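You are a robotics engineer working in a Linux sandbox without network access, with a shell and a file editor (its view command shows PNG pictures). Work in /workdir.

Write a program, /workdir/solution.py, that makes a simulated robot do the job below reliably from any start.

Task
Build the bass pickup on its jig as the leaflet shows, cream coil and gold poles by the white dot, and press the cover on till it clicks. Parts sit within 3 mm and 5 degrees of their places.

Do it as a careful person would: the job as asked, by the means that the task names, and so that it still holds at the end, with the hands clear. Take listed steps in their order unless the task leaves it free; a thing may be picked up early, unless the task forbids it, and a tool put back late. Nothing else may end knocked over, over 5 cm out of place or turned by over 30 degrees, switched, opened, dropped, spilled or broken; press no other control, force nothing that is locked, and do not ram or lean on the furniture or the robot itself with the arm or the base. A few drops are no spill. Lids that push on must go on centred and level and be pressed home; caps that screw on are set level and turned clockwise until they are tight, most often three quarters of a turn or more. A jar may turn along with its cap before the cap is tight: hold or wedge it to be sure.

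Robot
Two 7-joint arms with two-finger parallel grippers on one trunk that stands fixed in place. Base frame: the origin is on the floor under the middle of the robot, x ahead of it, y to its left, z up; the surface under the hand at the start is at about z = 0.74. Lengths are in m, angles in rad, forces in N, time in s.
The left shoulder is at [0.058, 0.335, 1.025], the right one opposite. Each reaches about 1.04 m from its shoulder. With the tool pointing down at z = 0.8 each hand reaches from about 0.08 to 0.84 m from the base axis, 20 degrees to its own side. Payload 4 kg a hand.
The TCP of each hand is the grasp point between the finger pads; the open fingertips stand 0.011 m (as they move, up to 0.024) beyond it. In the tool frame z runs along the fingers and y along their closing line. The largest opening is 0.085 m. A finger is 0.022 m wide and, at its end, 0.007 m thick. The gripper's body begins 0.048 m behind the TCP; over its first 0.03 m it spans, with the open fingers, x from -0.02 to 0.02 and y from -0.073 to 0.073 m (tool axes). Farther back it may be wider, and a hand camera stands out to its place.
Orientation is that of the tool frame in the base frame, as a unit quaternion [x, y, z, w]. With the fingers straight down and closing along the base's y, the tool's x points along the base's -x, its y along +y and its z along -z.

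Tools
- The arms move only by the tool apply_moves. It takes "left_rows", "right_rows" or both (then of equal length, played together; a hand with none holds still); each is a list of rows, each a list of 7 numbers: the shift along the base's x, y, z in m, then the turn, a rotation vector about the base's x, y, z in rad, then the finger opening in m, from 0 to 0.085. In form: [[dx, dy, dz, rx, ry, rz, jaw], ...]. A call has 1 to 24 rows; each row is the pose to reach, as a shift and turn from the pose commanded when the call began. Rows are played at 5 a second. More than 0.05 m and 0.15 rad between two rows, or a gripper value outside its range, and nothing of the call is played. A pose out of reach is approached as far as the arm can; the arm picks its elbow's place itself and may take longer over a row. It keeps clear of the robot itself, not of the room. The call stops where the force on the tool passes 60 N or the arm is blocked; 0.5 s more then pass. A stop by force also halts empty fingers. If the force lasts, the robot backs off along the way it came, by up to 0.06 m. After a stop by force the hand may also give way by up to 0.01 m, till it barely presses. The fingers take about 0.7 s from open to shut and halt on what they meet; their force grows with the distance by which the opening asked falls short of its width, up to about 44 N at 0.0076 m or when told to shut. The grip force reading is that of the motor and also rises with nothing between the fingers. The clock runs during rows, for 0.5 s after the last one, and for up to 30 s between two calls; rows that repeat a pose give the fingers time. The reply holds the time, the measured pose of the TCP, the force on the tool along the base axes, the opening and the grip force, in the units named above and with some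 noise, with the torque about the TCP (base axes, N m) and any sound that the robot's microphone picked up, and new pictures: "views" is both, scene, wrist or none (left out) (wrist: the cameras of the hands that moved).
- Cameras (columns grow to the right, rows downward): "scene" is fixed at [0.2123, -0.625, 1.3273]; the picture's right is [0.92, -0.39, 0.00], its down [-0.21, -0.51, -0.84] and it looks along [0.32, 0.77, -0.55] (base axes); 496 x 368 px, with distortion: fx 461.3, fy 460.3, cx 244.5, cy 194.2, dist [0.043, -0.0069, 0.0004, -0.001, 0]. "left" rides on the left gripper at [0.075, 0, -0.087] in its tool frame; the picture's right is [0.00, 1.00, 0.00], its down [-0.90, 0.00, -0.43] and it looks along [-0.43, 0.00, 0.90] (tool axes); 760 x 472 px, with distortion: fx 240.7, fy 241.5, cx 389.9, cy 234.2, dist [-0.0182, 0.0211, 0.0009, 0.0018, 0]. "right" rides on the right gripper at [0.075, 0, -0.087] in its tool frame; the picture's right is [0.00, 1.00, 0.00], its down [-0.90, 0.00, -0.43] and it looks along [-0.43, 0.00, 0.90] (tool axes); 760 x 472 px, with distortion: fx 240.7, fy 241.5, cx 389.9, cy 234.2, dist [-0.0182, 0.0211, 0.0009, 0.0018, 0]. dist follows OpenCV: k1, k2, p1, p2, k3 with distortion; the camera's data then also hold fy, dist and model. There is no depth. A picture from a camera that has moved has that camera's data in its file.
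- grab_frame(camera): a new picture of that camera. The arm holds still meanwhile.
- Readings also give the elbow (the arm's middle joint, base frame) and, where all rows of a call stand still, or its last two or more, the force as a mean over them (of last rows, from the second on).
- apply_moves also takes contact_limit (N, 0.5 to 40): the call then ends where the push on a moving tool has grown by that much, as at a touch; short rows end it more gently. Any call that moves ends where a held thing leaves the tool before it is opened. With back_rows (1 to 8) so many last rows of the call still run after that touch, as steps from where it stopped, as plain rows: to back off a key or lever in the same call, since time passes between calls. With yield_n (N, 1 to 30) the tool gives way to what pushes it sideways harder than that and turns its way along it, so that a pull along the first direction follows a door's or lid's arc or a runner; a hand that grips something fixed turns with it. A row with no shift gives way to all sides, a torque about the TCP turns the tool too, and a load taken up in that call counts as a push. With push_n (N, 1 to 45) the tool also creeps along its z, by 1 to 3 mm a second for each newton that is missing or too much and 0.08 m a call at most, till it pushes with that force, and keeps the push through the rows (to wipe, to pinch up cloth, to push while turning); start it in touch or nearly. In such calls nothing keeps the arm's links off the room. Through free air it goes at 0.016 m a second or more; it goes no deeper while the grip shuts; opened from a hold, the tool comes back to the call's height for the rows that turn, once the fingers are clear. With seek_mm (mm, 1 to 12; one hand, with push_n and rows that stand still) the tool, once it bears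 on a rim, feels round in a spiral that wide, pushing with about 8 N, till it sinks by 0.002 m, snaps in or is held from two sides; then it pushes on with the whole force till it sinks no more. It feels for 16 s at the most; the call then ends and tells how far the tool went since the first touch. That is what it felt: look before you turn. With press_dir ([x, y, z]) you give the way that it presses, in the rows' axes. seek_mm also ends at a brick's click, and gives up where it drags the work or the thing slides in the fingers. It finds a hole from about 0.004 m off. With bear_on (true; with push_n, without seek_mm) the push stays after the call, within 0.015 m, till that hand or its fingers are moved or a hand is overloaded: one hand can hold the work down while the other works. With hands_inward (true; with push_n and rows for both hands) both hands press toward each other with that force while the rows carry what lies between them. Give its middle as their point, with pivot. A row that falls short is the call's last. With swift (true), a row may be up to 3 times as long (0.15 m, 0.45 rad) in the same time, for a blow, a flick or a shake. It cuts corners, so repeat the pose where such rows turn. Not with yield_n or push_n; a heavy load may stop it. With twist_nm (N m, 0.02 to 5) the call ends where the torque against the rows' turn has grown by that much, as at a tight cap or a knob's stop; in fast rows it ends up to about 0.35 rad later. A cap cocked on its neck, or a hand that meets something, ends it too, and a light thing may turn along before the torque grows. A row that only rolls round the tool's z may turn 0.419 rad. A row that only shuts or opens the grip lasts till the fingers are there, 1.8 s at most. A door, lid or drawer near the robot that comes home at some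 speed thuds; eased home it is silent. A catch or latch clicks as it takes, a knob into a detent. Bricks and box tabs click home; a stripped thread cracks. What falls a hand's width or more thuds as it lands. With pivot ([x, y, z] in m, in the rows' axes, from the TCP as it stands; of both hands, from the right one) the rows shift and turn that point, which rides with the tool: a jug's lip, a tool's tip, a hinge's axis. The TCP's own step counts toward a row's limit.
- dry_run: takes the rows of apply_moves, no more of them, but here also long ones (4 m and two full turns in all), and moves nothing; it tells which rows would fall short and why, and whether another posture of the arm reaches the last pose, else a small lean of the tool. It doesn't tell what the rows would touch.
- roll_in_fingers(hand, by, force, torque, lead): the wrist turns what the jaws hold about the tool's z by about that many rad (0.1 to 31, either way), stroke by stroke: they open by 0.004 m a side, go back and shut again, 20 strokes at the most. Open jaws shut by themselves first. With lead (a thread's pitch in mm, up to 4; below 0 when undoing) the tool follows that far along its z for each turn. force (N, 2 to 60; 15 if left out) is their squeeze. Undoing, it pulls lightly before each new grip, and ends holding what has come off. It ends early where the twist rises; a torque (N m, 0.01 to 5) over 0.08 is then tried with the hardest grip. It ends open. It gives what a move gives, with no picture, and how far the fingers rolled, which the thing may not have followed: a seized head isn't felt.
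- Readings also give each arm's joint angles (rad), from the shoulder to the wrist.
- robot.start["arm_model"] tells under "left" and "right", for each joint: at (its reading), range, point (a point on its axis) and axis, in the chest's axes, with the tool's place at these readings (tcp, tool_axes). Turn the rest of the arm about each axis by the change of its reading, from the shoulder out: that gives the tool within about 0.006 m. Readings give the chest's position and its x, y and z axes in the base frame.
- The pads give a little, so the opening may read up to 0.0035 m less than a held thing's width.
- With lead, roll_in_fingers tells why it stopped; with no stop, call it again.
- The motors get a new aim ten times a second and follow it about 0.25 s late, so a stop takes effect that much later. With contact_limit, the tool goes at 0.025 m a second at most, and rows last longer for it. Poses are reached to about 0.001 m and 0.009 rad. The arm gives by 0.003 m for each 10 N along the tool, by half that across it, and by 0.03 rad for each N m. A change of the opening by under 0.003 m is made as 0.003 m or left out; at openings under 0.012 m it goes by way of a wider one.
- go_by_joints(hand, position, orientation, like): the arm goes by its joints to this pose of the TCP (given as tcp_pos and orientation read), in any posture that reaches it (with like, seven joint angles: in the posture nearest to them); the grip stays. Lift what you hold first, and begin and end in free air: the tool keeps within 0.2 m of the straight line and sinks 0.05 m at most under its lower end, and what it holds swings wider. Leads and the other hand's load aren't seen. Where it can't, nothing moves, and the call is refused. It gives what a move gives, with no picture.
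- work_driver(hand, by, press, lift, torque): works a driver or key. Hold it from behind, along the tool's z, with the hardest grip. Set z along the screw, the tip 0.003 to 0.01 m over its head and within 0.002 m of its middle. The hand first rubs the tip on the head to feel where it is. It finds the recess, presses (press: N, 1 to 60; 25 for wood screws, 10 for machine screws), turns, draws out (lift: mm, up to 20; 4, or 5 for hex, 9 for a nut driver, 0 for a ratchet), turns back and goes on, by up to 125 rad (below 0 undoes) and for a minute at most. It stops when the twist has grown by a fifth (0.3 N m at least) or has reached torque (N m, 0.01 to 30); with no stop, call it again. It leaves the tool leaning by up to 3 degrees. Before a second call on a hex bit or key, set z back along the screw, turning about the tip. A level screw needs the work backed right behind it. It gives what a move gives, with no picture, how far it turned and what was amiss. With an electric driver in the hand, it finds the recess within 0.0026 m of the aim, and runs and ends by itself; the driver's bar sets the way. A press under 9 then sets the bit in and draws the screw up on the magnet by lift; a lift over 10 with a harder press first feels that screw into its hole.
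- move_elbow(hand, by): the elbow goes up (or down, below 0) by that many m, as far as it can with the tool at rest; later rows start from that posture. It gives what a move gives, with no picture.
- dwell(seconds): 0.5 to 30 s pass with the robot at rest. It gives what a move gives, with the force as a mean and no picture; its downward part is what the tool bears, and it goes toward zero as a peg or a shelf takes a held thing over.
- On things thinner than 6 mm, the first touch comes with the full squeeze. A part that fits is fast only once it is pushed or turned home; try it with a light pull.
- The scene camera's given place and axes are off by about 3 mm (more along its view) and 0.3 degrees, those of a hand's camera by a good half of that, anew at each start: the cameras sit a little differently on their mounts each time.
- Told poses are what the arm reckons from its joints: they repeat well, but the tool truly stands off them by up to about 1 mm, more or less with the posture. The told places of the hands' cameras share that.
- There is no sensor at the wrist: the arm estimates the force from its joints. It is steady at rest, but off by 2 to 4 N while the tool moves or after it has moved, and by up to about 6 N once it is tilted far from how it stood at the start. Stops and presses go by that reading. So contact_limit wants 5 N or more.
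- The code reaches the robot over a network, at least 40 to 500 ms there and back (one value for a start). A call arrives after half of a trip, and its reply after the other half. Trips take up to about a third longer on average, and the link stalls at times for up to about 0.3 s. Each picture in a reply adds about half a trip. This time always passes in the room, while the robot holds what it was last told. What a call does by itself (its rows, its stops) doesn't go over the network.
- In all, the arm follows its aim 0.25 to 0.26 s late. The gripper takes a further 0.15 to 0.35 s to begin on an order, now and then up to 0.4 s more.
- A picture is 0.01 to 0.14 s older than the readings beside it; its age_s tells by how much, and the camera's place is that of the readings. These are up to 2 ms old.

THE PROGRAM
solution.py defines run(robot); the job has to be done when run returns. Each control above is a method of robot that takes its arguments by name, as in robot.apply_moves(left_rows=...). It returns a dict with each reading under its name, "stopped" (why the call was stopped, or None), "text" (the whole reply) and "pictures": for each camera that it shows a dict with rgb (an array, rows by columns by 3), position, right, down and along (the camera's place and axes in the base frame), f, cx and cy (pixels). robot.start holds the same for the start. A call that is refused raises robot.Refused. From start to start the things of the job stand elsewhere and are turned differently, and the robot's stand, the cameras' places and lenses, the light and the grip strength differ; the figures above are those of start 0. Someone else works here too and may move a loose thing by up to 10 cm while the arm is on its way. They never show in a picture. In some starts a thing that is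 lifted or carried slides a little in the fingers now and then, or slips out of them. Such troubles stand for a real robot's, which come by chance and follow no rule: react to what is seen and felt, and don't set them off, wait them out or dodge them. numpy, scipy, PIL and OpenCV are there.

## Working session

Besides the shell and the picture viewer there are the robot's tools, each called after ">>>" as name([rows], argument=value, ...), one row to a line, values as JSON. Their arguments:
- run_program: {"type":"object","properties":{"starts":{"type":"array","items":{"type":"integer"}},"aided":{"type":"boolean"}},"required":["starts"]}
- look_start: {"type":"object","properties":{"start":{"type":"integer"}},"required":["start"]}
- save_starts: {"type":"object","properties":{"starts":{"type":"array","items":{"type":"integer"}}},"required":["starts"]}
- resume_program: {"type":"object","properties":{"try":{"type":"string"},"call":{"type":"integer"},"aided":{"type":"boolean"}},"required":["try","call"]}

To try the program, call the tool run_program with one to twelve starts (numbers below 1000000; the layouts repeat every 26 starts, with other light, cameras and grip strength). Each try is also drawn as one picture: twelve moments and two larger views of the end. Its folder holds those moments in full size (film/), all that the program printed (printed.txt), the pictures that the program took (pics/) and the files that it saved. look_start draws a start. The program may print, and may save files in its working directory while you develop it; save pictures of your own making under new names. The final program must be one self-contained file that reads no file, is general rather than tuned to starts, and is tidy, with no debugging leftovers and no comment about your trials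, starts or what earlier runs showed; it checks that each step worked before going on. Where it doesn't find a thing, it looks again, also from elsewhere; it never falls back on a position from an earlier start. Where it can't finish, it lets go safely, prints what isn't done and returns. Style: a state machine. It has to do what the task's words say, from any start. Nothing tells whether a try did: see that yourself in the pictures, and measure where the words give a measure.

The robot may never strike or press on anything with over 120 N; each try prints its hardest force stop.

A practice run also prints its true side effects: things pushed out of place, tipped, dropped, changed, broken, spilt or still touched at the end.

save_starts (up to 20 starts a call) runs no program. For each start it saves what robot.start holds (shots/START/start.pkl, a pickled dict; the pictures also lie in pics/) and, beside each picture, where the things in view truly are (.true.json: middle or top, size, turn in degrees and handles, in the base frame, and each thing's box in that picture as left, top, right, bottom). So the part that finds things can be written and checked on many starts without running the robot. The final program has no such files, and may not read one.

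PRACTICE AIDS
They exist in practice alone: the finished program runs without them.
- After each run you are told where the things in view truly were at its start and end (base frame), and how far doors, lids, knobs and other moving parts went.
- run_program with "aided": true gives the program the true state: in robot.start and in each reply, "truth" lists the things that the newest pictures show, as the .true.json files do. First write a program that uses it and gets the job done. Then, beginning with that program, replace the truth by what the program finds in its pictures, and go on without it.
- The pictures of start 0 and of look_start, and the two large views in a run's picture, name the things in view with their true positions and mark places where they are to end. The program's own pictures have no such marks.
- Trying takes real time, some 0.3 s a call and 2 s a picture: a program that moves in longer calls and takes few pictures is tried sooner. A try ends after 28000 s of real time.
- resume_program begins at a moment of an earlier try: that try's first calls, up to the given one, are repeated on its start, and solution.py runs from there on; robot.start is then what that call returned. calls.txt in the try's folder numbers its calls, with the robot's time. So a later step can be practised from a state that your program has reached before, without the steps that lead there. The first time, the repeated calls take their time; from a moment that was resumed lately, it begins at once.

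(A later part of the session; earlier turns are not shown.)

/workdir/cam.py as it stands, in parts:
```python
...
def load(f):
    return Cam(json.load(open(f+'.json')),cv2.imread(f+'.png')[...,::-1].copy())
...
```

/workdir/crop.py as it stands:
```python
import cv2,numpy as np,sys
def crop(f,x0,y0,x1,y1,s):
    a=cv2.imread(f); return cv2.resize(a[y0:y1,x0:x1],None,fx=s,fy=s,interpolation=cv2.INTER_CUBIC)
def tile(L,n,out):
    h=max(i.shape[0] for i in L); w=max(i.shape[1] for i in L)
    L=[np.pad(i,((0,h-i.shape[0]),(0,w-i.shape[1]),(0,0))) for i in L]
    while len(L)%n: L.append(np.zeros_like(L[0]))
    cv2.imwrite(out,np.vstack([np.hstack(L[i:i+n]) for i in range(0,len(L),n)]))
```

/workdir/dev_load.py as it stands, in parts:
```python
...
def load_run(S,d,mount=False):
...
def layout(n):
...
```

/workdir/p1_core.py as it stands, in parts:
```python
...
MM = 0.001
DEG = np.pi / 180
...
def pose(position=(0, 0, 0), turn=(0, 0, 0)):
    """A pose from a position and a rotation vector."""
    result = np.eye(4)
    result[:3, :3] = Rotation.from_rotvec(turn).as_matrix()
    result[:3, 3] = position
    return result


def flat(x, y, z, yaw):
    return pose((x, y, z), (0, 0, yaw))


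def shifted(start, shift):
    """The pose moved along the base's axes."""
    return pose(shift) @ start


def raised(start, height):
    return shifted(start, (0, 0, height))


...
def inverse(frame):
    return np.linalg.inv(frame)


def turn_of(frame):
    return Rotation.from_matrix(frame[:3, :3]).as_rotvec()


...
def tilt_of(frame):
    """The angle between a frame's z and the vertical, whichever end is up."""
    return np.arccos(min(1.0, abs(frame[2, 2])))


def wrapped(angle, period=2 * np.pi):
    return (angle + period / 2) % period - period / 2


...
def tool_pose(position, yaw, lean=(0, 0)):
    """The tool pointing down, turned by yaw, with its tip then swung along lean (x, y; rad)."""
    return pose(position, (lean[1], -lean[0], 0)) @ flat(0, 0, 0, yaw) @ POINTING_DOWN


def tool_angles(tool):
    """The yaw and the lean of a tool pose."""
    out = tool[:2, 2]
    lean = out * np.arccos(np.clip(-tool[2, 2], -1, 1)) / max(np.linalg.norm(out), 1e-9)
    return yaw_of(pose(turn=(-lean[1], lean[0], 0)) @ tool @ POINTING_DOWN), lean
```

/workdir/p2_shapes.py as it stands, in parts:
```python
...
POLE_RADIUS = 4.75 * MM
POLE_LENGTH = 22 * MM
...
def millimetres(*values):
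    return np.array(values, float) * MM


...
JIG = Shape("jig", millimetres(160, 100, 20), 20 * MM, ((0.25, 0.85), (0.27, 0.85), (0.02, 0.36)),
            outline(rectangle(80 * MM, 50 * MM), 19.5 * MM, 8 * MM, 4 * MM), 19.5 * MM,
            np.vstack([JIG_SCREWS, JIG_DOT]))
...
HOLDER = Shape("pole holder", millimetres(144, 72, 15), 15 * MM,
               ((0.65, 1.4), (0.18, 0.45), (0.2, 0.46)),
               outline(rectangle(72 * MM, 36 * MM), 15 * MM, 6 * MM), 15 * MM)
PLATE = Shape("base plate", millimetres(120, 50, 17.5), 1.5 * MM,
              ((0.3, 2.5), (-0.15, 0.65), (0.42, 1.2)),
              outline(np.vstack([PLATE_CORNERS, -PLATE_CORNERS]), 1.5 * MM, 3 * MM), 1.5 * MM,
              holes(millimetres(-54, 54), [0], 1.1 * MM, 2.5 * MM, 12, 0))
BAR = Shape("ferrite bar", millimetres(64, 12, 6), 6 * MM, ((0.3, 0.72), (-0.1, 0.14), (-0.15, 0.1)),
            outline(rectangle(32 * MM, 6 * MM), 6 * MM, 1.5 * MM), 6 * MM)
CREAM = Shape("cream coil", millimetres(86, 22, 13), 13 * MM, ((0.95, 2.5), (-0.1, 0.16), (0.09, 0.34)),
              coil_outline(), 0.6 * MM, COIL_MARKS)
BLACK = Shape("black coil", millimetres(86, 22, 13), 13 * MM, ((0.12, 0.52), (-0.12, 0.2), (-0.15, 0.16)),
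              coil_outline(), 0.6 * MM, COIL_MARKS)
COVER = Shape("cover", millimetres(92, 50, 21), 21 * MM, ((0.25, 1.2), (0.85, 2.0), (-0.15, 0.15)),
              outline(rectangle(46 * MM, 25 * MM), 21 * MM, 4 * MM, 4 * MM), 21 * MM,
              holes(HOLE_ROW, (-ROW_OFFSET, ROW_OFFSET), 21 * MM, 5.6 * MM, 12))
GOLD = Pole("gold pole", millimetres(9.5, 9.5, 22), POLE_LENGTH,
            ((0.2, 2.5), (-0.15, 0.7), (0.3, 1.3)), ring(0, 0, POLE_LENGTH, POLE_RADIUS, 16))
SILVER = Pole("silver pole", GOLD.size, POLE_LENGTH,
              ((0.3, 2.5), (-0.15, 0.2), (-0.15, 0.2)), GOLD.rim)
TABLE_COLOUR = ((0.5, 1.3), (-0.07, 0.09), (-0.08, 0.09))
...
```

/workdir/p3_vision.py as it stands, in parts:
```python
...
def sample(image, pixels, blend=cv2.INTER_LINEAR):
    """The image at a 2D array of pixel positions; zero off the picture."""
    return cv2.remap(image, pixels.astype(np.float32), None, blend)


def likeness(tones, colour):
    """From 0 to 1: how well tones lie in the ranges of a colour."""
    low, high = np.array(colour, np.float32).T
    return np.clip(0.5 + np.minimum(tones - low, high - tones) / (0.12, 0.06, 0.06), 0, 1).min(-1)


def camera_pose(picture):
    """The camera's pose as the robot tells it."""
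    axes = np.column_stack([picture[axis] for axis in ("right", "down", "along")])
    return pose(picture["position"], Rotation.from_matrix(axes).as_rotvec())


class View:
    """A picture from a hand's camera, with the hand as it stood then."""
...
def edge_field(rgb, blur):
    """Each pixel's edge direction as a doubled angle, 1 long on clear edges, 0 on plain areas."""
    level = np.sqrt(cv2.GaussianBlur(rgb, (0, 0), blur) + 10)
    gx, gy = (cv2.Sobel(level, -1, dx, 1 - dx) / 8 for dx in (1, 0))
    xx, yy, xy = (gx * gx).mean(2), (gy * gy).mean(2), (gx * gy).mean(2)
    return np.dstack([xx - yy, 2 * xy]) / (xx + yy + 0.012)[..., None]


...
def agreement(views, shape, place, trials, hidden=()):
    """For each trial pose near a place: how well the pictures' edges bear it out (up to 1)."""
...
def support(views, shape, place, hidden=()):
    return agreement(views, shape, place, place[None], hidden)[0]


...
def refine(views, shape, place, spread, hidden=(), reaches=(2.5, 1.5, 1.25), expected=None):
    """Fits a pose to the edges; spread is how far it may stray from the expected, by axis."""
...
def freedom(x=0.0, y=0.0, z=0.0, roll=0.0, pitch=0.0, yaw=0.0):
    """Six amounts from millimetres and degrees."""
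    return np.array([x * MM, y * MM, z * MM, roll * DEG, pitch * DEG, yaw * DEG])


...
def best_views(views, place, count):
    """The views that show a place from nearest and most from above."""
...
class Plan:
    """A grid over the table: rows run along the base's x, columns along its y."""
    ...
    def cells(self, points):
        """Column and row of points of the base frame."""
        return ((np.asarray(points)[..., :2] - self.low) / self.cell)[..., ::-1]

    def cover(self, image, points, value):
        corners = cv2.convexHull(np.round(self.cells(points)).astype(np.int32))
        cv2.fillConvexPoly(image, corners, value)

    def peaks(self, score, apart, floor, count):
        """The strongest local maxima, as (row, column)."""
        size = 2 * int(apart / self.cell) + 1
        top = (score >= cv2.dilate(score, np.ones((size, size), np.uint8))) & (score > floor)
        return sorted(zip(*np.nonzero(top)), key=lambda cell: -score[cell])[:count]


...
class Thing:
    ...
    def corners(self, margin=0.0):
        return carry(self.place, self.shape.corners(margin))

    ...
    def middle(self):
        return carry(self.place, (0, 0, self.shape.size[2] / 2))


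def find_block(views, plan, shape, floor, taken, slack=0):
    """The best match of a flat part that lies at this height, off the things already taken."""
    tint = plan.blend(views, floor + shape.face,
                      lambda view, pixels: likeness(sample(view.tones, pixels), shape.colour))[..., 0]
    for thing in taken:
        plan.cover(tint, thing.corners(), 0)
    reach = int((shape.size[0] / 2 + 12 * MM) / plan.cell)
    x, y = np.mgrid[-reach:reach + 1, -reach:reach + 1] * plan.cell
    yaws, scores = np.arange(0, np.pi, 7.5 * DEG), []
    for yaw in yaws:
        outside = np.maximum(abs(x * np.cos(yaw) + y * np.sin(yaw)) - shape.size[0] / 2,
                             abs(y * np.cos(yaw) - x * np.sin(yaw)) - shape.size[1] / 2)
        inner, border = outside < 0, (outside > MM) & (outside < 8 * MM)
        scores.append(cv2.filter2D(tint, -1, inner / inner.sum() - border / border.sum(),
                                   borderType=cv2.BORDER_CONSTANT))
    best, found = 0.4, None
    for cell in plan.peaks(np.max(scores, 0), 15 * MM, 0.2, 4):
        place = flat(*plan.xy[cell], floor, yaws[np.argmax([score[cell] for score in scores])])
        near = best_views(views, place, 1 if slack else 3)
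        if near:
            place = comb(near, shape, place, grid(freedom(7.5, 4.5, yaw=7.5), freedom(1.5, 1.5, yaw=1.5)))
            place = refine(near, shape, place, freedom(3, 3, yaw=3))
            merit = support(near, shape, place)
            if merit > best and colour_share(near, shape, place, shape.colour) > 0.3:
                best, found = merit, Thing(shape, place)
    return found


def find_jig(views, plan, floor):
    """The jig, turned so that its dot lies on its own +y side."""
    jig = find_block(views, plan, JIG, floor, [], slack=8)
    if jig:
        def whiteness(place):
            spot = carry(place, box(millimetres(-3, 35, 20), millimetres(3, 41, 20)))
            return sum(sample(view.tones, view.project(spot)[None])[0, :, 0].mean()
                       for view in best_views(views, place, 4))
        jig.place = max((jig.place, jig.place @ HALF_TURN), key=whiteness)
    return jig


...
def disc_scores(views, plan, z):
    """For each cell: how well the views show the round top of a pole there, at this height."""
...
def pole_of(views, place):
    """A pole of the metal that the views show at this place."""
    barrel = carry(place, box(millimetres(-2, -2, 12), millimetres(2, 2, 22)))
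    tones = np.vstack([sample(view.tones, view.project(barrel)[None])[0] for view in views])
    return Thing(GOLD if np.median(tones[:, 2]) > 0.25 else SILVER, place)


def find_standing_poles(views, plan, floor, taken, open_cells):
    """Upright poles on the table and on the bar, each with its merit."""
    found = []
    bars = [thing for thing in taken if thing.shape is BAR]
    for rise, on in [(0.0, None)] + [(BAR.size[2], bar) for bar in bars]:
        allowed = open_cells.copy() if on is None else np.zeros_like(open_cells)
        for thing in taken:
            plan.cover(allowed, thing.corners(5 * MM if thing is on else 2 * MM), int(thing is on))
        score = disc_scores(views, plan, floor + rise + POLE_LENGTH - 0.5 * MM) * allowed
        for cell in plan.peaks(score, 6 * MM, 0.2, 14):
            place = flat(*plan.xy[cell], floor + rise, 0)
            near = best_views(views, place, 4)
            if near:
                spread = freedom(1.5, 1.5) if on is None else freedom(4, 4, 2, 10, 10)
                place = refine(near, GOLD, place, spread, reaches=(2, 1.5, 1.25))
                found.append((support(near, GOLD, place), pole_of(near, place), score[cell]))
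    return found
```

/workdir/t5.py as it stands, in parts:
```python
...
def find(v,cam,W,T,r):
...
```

```bash
cd /workdir && cat > p4_arm.py <<'EOF'


# --------------------------------------------------------------------------------------
# Arms
# --------------------------------------------------------------------------------------

OPEN = 0.085
WRIST_REACH = 0.733
WRIST_TO_TCP = 0.3095
ELBOW_OUT = [-0.2, 0.5, -0.5, 1.5, 0.25, 1.2, 2.0]


class Hand:
    """One arm: its readings, the pose that it was last told, and its moves."""

    def __init__(self, robot, name):
        start = robot.start
        self.robot, self.name = robot, name
        self.side = 1 if name == "left" else -1
        self.read(start)
        self.aim, self.jaw = self.tool, min(self.width, OPEN)
        self.shoulder = (start["chest position"]
                         + np.dot(start["arm_model"][name]["point"][1], start["chest axes"]))
        self.told_mount = self.mount = inverse(self.tool) @ camera_pose(start["pictures"][name])

    def read(self, reply):
        self.reply = reply
        turn = Rotation.from_quat(reply[self.name + "_orientation"]).as_rotvec()
        self.tool = pose(reply[self.name + "_tcp_pos"], turn)
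        self.width = reply[self.name + "_width"]
        self.force = np.array(reply[self.name + "_ft_force"])

    def wrist(self, tool):
        """The wrist's place as seen from the shoulder."""
        return tool[:3, 3] - WRIST_TO_TCP * tool[:3, 2] - self.shoulder

    def angles(self, tool):
        """Yaw, lean and twist of a pose. The last joint cannot pass the twist 0."""
        yaw, lean = tool_angles(tool)
        heading = np.arctan2(*self.wrist(tool)[1::-1])
        twist = wrapped(self.side * (yaw - heading) - 140 * DEG) + 140 * DEG
        return heading + self.side * twist, lean, twist

    def strain(self, tool):
        """How awkward a pose is for this arm: 0 if easy, infinite if out of reach."""
        slack, twist = WRIST_REACH - np.linalg.norm(self.wrist(tool)), self.angles(tool)[2] / DEG
        if slack < 0 or not 10 < twist < 270 or self.wrist(tool)[0] < 0.15:
            return np.inf
        return (np.interp(slack, (0, 0.02, 0.06, 0.3), (4, 1, 0.3, 0))
                + np.interp(twist, (10, 35, 120, 220, 270), (2, 0.3, 0, 0.3, 2)))

    def pulled_in(self, tool):
        """The pose, drawn toward the shoulder as far as an easy reach needs."""
        wrist = self.wrist(tool)
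        room = np.sqrt((WRIST_REACH - 0.015) ** 2 - wrist[2] ** 2)
        return shifted(tool, (*(wrist[:2] * min(0, room / np.linalg.norm(wrist[:2]) - 1)), 0))

    def path(self, goals, step=0.045):
        """Poses from the present aim through the goals, no farther apart than a row allows."""
        poses, start = [], self.aim
        for goal, stride in zip(goals, np.broadcast_to(step, len(goals))):
            (yaw0, lean0, _), (yaw1, lean1, _) = self.angles(start), self.angles(goal)
            shift = goal[:3, 3] - start[:3, 3]
            angle = np.hypot(yaw1 - yaw0, np.linalg.norm(lean1 - lean0)) * (
                1 + 0.4 * max(np.linalg.norm(lean0), np.linalg.norm(lean1)))
            count = max(1, int(np.ceil(max(np.linalg.norm(shift) / stride, angle / 0.13))))
            poses += [tool_pose(start[:3, 3] + share * shift, yaw0 + share * (yaw1 - yaw0),
                                lean0 + share * (lean1 - lean0))
                      for share in np.arange(1, count + 1) / count]
            start = goal
        return poses

    def rows(self, poses):
        return {self.name + "_rows": [[*map(float, each[:3, 3] - self.aim[:3, 3]),
                                       *map(float, turn_of(each @ inverse(self.aim))), self.jaw]
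                                      for each in poses]}

    def follow(self, reply, poses):
        """Takes in the reply to a call that played these poses; tells whether it got through."""
        self.read(reply)
        if not reply["stopped"] and close(self.tool, poses[-1], 4 * MM, 0.03):
            self.aim = poses[-1]
            return True
        line = poses[-1][:3, 3] - self.aim[:3, 3]
        share = (self.tool[:3, 3] - self.aim[:3, 3]) @ line / max(line @ line, 1e-10)
        self.aim = shifted(self.aim, np.clip(share, 0, 1) * line)
        if not close(self.tool, self.aim, 2 * MM, 0.02):
            self.aim = self.tool
        return False

    def move(self, *goals, jaw=None, step=0.045, look=False, **options):
        """Goes through the goals in straight lines; tells whether it got to the last one."""
        if jaw is not None:
            self.jaw = float(np.clip(jaw, 0, OPEN))
        poses = self.path(goals or [self.aim], step)
        poses += poses[-1:] * look
        while poses:
            batch, poses = poses[:24], poses[24:]
            shown = {"views": "wrist"} if look and not poses else {}
            if not self.follow(self.robot.apply_moves(**self.rows(batch), **shown, **options), batch):
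                return False
        return True

    def view(self):
        """The picture of the last move, or a new one."""
        pictures = self.reply.get("pictures") or {}
        if self.name not in pictures:
            pictures = self.robot.grab_frame(camera=self.name)["pictures"]
        return View(pictures[self.name], self)

    def look(self, *goals, **options):
        self.move(*goals, look=True, **options)
        return self.view()

    def route(self, goal, height):
        """The corners of a way to the goal that crosses the table at this height or above."""
        return [raised(end, max(0, height - end[2, 3])) for end in (self.aim, goal)] + [goal]

    def steer(self, goal):
        """Goes to a pose nearby and takes out what the arm stands off it."""
        self.move(shifted(goal, self.aim[:3, 3] - self.tool[:3, 3]))
        for _ in range(3):
            off = goal[:3, 3] - self.tool[:3, 3]
            if np.linalg.norm(off[:2]) < 0.3 * MM:
                break
            self.move(shifted(self.aim, off))

    def lower(self, height, slow=6 * MM, limit=7):
        """Goes straight down to a height, the last stretch slowly, or until it touches something.

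        Gives how far above that height it ended."""
        goal = raised(self.aim, height - self.tool[2, 3])
        self.move(raised(goal, min(slow, self.tool[2, 3] - height)), goal,
                  step=(5 * MM, 1.5 * MM), contact_limit=limit)
        return self.tool[2, 3] - height

    def reaches(self, goals):
        """Whether the robot finds every pose on this way in reach."""
        poses = self.path(goals)
        poses = poses[::-1][::len(poses) // 24 + 1][::-1]
        try:
            return "fall short" not in self.robot.dry_run(**self.rows(poses))["text"]
        except self.robot.Refused:
            return False

    def untangle(self, goal):
        """Brings an arm that is wound the other way round into its usual posture at the goal."""
        if abs(self.reply[self.name + "_joint angles"][6] + self.angles(self.tool)[2] - np.pi) > 1.6:
            self.read(self.robot.go_by_joints(
                hand=self.name, position=goal[:3, 3].tolist(), like=ELBOW_OUT,
                orientation=Rotation.from_matrix(goal[:3, :3]).as_quat().tolist()))
            self.aim = self.tool


def look_together(hands, goals):
    """Moves both hands at once and takes a picture with each."""
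    paths = [hand.path([goal]) for hand, goal in zip(hands, goals)]
    count = max(map(len, paths)) + 1
    paths = [path + path[-1:] * (count - len(path)) for path in paths]
    for first in range(0, count, 24):
        batches = [path[first:first + 24] for path in paths]
        reply = hands[0].robot.apply_moves(views="wrist" if first + 24 >= count else "none",
                                           **hands[0].rows(batches[0]), **hands[1].rows(batches[1]))
        if not all([hand.follow(reply, batch) for hand, batch in zip(hands, batches)]):
            break
    return [hand.view() for hand in hands]
EOF
cat >> p1_core.py <<'EOF'


def close(first, second, distance, angle):
    """Whether two poses differ by less than a distance and an angle."""
    offset = inverse(first) @ second
    return np.linalg.norm(offset[:3, 3]) < distance and np.linalg.norm(turn_of(offset)) < angle
EOF
python - <<'EOF'
s=open('/workdir/p3_vision.py').read()
a=s.index('def find_standing_poles(')
s=s[:a]+'''def standing_poles(views, plan, z, allowed, leaning):
    """Poles that stand at this height on the allowed cells, each with its merit."""
    score = disc_scores(views, plan, z + POLE_LENGTH - 0.5 * MM) * allowed
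    for cell in plan.peaks(score, 6 * MM, 0.35, 14):
        place = flat(*plan.xy[cell], z, 0)
        near = best_views(views, place, 4)
        if near:
            if leaning:
                place = leaning_pole(near, place)
            else:
                place = refine(near, GOLD, place, freedom(1.5, 1.5), reaches=(2, 1.5, 1.25))
            yield support(near, GOLD, place), pole_of(near, place)


def leaning_pole(views, place):
    """Fits a pole that may lean, turning it about its top, which shows best."""
    top = pose((0, 0, POLE_LENGTH))
    trials = np.array([place @ top @ pose((0, 0, z), (roll, pitch, 0)) @ inverse(top)
                       for z in millimetres(-2, 0) for roll, pitch in product(np.arange(-3, 4) * 6 * DEG, repeat=2)])
    place = trials[np.argmax(agreement(views, GOLD, place, trials))]
    return refine(views, GOLD, place, freedom(3, 3, 2, 8, 8), reaches=(1.5, 1.5, 1.25))


def lying_pose(x, y, z, yaw):
    """The pose of a pole that lies at this height with its middle over x, y."""
    return flat(x, y, z + POLE_RADIUS, yaw) @ pose((-POLE_LENGTH / 2, 0, 0), (0, np.pi / 2, 0))


def lying_poles(views, plan, z, allowed):
    """Poles that lie at this height on the allowed cells, each with its merit."""
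    grain = plan.blend(views, z + POLE_RADIUS, lambda view, pixels: edge_field(sample(view.rgb, pixels), 0.6))
    reach = int(15 * MM / plan.cell)
    x, y = np.mgrid[-reach:reach + 1, -reach:reach + 1] * plan.cell
    yaws, scores = np.arange(0, np.pi, 10 * DEG), []
    for yaw in yaws:
        along, across = abs(x * np.cos(yaw) + y * np.sin(yaw)), abs(y * np.cos(yaw) - x * np.sin(yaw))
        sides = (abs(across - POLE_RADIUS) < MM) & (along < 9 * MM)
        ends = (abs(along - POLE_LENGTH / 2) < 1.2 * MM) & (across < 3 * MM)
        scores.append(cv2.filter2D(grain @ np.float32((np.cos(2 * yaw), -np.sin(2 * yaw))), -1,
                                   0.6 * sides / sides.sum() - 0.4 * ends / ends.sum()))
    for cell in plan.peaks(np.max(scores, 0) * allowed, 8 * MM, 0.25, 6):
        place = lying_pose(*plan.xy[cell], z, yaws[np.argmax([score[cell] for score in scores])])
        near = best_views(views, place, 4)
        if near:
            place = refine(near, GOLD, place, freedom(0, 2, 2, 8), reaches=(2, 1.5, 1.25))
            yield support(near, GOLD, place), pole_of(near, place)
'''
s=s.replace("find_block(views, plan, JIG, floor, [], slack=8)","find_block(views, plan, JIG, floor, [], count=1)")
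s=s.replace("floor, taken, slack=0):","floor, taken, count=3):").replace("1 if slack else 3","count")
open('/workdir/p3_vision.py','w').write(s)
EOF
cat > p5_bench.py <<'EOF'


# --------------------------------------------------------------------------------------
# The table and what lies on it
# --------------------------------------------------------------------------------------

LEAFLET_SLOPE = 1.45
FOREIGN_HEIGHT = 55 * MM


def disc(radius, cell):
    size = 2 * int(round(radius / cell)) + 1
    return cv2.getStructuringElement(cv2.MORPH_ELLIPSE, (size, size))


def inland(mask, cell):
    """For each cell of a mask: how far it lies from the mask's border."""
    return cv2.distanceTransform(mask.astype(np.uint8), cv2.DIST_L2, 5) * cell


class Bench:
    """The table's height and bounds, the jig, the parts built on it and the loose things."""

    def __init__(self):
        self.floor = 0.74
        self.jig, self.built, self.loose = None, [], []
        self.coarse, self.fine = (Plan((0.2, -0.55), (1.0, 0.55), cell * MM) for cell in (2, 1))
        self.table = self.foreign = None

    @property
    def things(self):
        return [self.jig] + self.built + self.loose

    def take_stock(self, views, wanted):
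        """Finds the table's bounds, the pole holder and the wanted parts."""
        self.loose = []
        for shape in (HOLDER, COVER, PLATE, CREAM, BLACK, BAR):
            if shape is HOLDER or shape in wanted:
                thing = find_block(views, self.coarse, shape, self.floor, self.things)
                self.loose += [thing] if thing else []
        self.find_bounds(views)
        self.find_poles(views, wanted)

    def find_bounds(self, views):
        """Takes the plain grey area round the jig as the table, and all else as in the way."""
        plan = self.coarse

        def layers(view, pixels):
            tones = sample(view.tones, pixels)
            return np.dstack([likeness(tones, TABLE_COLOUR), np.ones(pixels.shape[:2]), tones])

        blend = plan.blend(views, self.floor, layers)
        seen = blend[..., 1] > 0.6
        grey, tones = (blend[..., part] / np.maximum(blend[..., 1:2], 0.1) for part in (slice(1), slice(2, 5)))
        steps = cv2.morphologyEx(tones[..., 0], cv2.MORPH_GRADIENT, disc(4 * MM, plan.cell))
        plain = (seen & (grey[..., 0] > 0.6) & (steps < 0.2)).astype(np.uint8)
        for thing in self.things:
            plan.cover(plain, thing.corners(10 * MM), 1)
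        _, patches = cv2.connectedComponents(cv2.morphologyEx(plain, cv2.MORPH_OPEN, disc(10 * MM, plan.cell)))
        table = patches == patches[tuple(plan.cells(self.jig.middle).astype(int)[::-1])]
        _, patches, sizes, _ = cv2.connectedComponentsWithStats((~table).astype(np.uint8))
        table |= sizes[patches, cv2.CC_STAT_AREA] * plan.cell ** 2 < 0.08 ** 2
        table = cv2.morphologyEx(table.astype(np.uint8), cv2.MORPH_CLOSE, disc(24 * MM, plan.cell))
        foreign = (table == 0) & (seen | (plan.xy[..., 0] > self.jig.middle[0]))
        tinted = foreign & seen & (abs(tones[..., 1:]).max(2) > 0.3)
        tinted = cv2.morphologyEx(tinted.astype(np.uint8), cv2.MORPH_OPEN, disc(6 * MM, plan.cell))
        heights = np.maximum(np.minimum(LEAFLET_SLOPE * inland(foreign, plan.cell), 0.3), tinted * FOREIGN_HEIGHT)
        size = self.fine.xy.shape[1::-1]
        self.table, self.foreign = cv2.resize(table, size), cv2.resize(heights.astype(np.float32), size)

    def find_poles(self, views, wanted):
        """Looks for upright poles on the table first, then for those that lie or rest on things."""
        plan, blocks = self.fine, self.things
        bare = cv2.dilate(self.table, disc(5 * MM, plan.cell))
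        for thing in blocks:
            plan.cover(bare, thing.corners(2 * MM), 0)
        searches = [standing_poles(views, plan, self.floor, bare, False)]
        for thing in blocks:
            if thing.shape is BAR:
                on_top = np.zeros_like(bare)
                plan.cover(on_top, thing.corners(11 * MM), 1)
                searches.append(standing_poles(views, plan, self.floor + BAR.size[2], on_top, True))
        searches.append(lying_poles(views, plan, self.floor, bare))
        for search in searches:
            missing = {metal: wanted.count(metal) - len(self.parts(metal)) for metal in (GOLD, SILVER)}
            if not any(missing.values()):
                return
            for merit, pole in sorted(search, key=lambda find: -find[0]):
                apart = all(np.linalg.norm(pole.middle - other.middle) > 9 * MM for other in self.loose
                            if isinstance(other.shape, Pole))
                if merit > 0.33 and apart and missing[pole.shape]:
                    missing[pole.shape] -= 1
                    self.loose.append(pole)

    def parts(self, shape):
        return [thing for thing in self.loose if thing.shape is shape]

    def heights(self, without):
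        """For each cell: how high the things other than this one stand above the table."""
        heights = self.foreign.copy()
        for thing in self.things:
            if thing is not without:
                layer = np.zeros_like(heights)
                self.fine.cover(layer, thing.corners(), float(thing.corners()[:, 2].max() - self.floor))
                np.maximum(heights, layer, out=heights)
        return heights
EOF
cat > t12.py <<'EOF'
import sys,time
exec(''.join(open(f).read() for f in ('p1_core.py','p2_shapes.py','p3_vision.py','p5_bench.py')))
S=sys.modules['__main__']
from dev_load import *
from crop import tile
cache=pickle.load(open('calib.pkl','rb'))
L=[]
for d in sorted(glob.glob('runs/00[78]_*')):
    n=int(d.split('start')[1]); H,V=load_run(S,d); T=layout(n)
    for h in H.values(): h.mount=cache[d,h.name]
    sv=[v for v in V if v.tag=='survey']; b=Bench(); b.jig=Thing(JIG,cache[d,'jig']); t=time.time()
    b.take_stock(sv,[PLATE,BAR,CREAM,BLACK,COVER]+[GOLD,SILVER]*4); out=[]
    P=[x for x in T if 'piece' in x[0]]
    for th in b.loose:
        if isinstance(th.shape,Pole):
            tr=min(P,key=lambda p:np.linalg.norm(p[1]-th.middle)); e=np.linalg.norm(tr[1]-th.middle)*1e3
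            out.append(f'{e:.1f}'+('' if tr[0][0]==th.shape.name[0] else 'COL')+(f'/{tilt_of(th.place)/DEG:.0f}deg{np.round(th.place[:3,2],2)}{support(best_views(sv,th.place,4),GOLD,th.place):.2f}' if tilt_of(th.place)>.01 else ''))
    print(n,len(b.loose),*out,round(time.time()-t,1))
    rgb=b.fine.blend(sv,.74,lambda v,p:sample(v.rgb,p))[...,::-1].astype(np.uint8).copy(); h=b.heights(None)
    for lv,c in ((.001,(0,255,0)),(.03,(0,255,255)),(.05,(0,0,255)),(.1,(255,0,0))):
        cv2.drawContours(rgb,cv2.findContours((h>lv).astype(np.uint8),cv2.RETR_LIST,cv2.CHAIN_APPROX_NONE)[0],-1,c,2)
    L.append(cv2.resize(rgb[::-1,::-1],None,fx=.42,fy=.42,interpolation=cv2.INTER_AREA))
tile(L,4,'v/a.png')
EOF
python t12.py
```

```text
1 14 0.2 0.8 0.1 0.1 0.6 0.6 0.3 0.5/16deg[0.05 0.27 0.96]0.62 8.3
8 14 0.1 0.7 0.2 0.8 1.1 0.1 2.1 0.8/90deg[-0.99  0.17 -0.  ]0.43 10.7
26 14 0.8 0.3 0.6 1.0 1.2 0.4 1.5 0.8 7.0
28 14 0.7 0.9 0.6 1.7 0.6 1.1 0.8 0.4 6.6
29 14 0.7 0.5 0.7 0.2 0.4 0.1 0.2 0.7 6.4
30 14 1.5 1.4 1.6 1.0 1.0 1.3 1.3 1.9 5.8
31 14 0.3 1.1 0.3 0.8 0.6 0.1 0.9 0.9 5.7
33 14 0.2 0.4 0.4 0.2 0.2 0.1 0.3 0.6 5.9
36 14 0.3 0.6 0.4 1.0 0.5 0.6 0.5 0.2 6.0
41 14 1.0 1.2 1.0 2.0 2.0 1.9 1.3 0.8 6.0
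```

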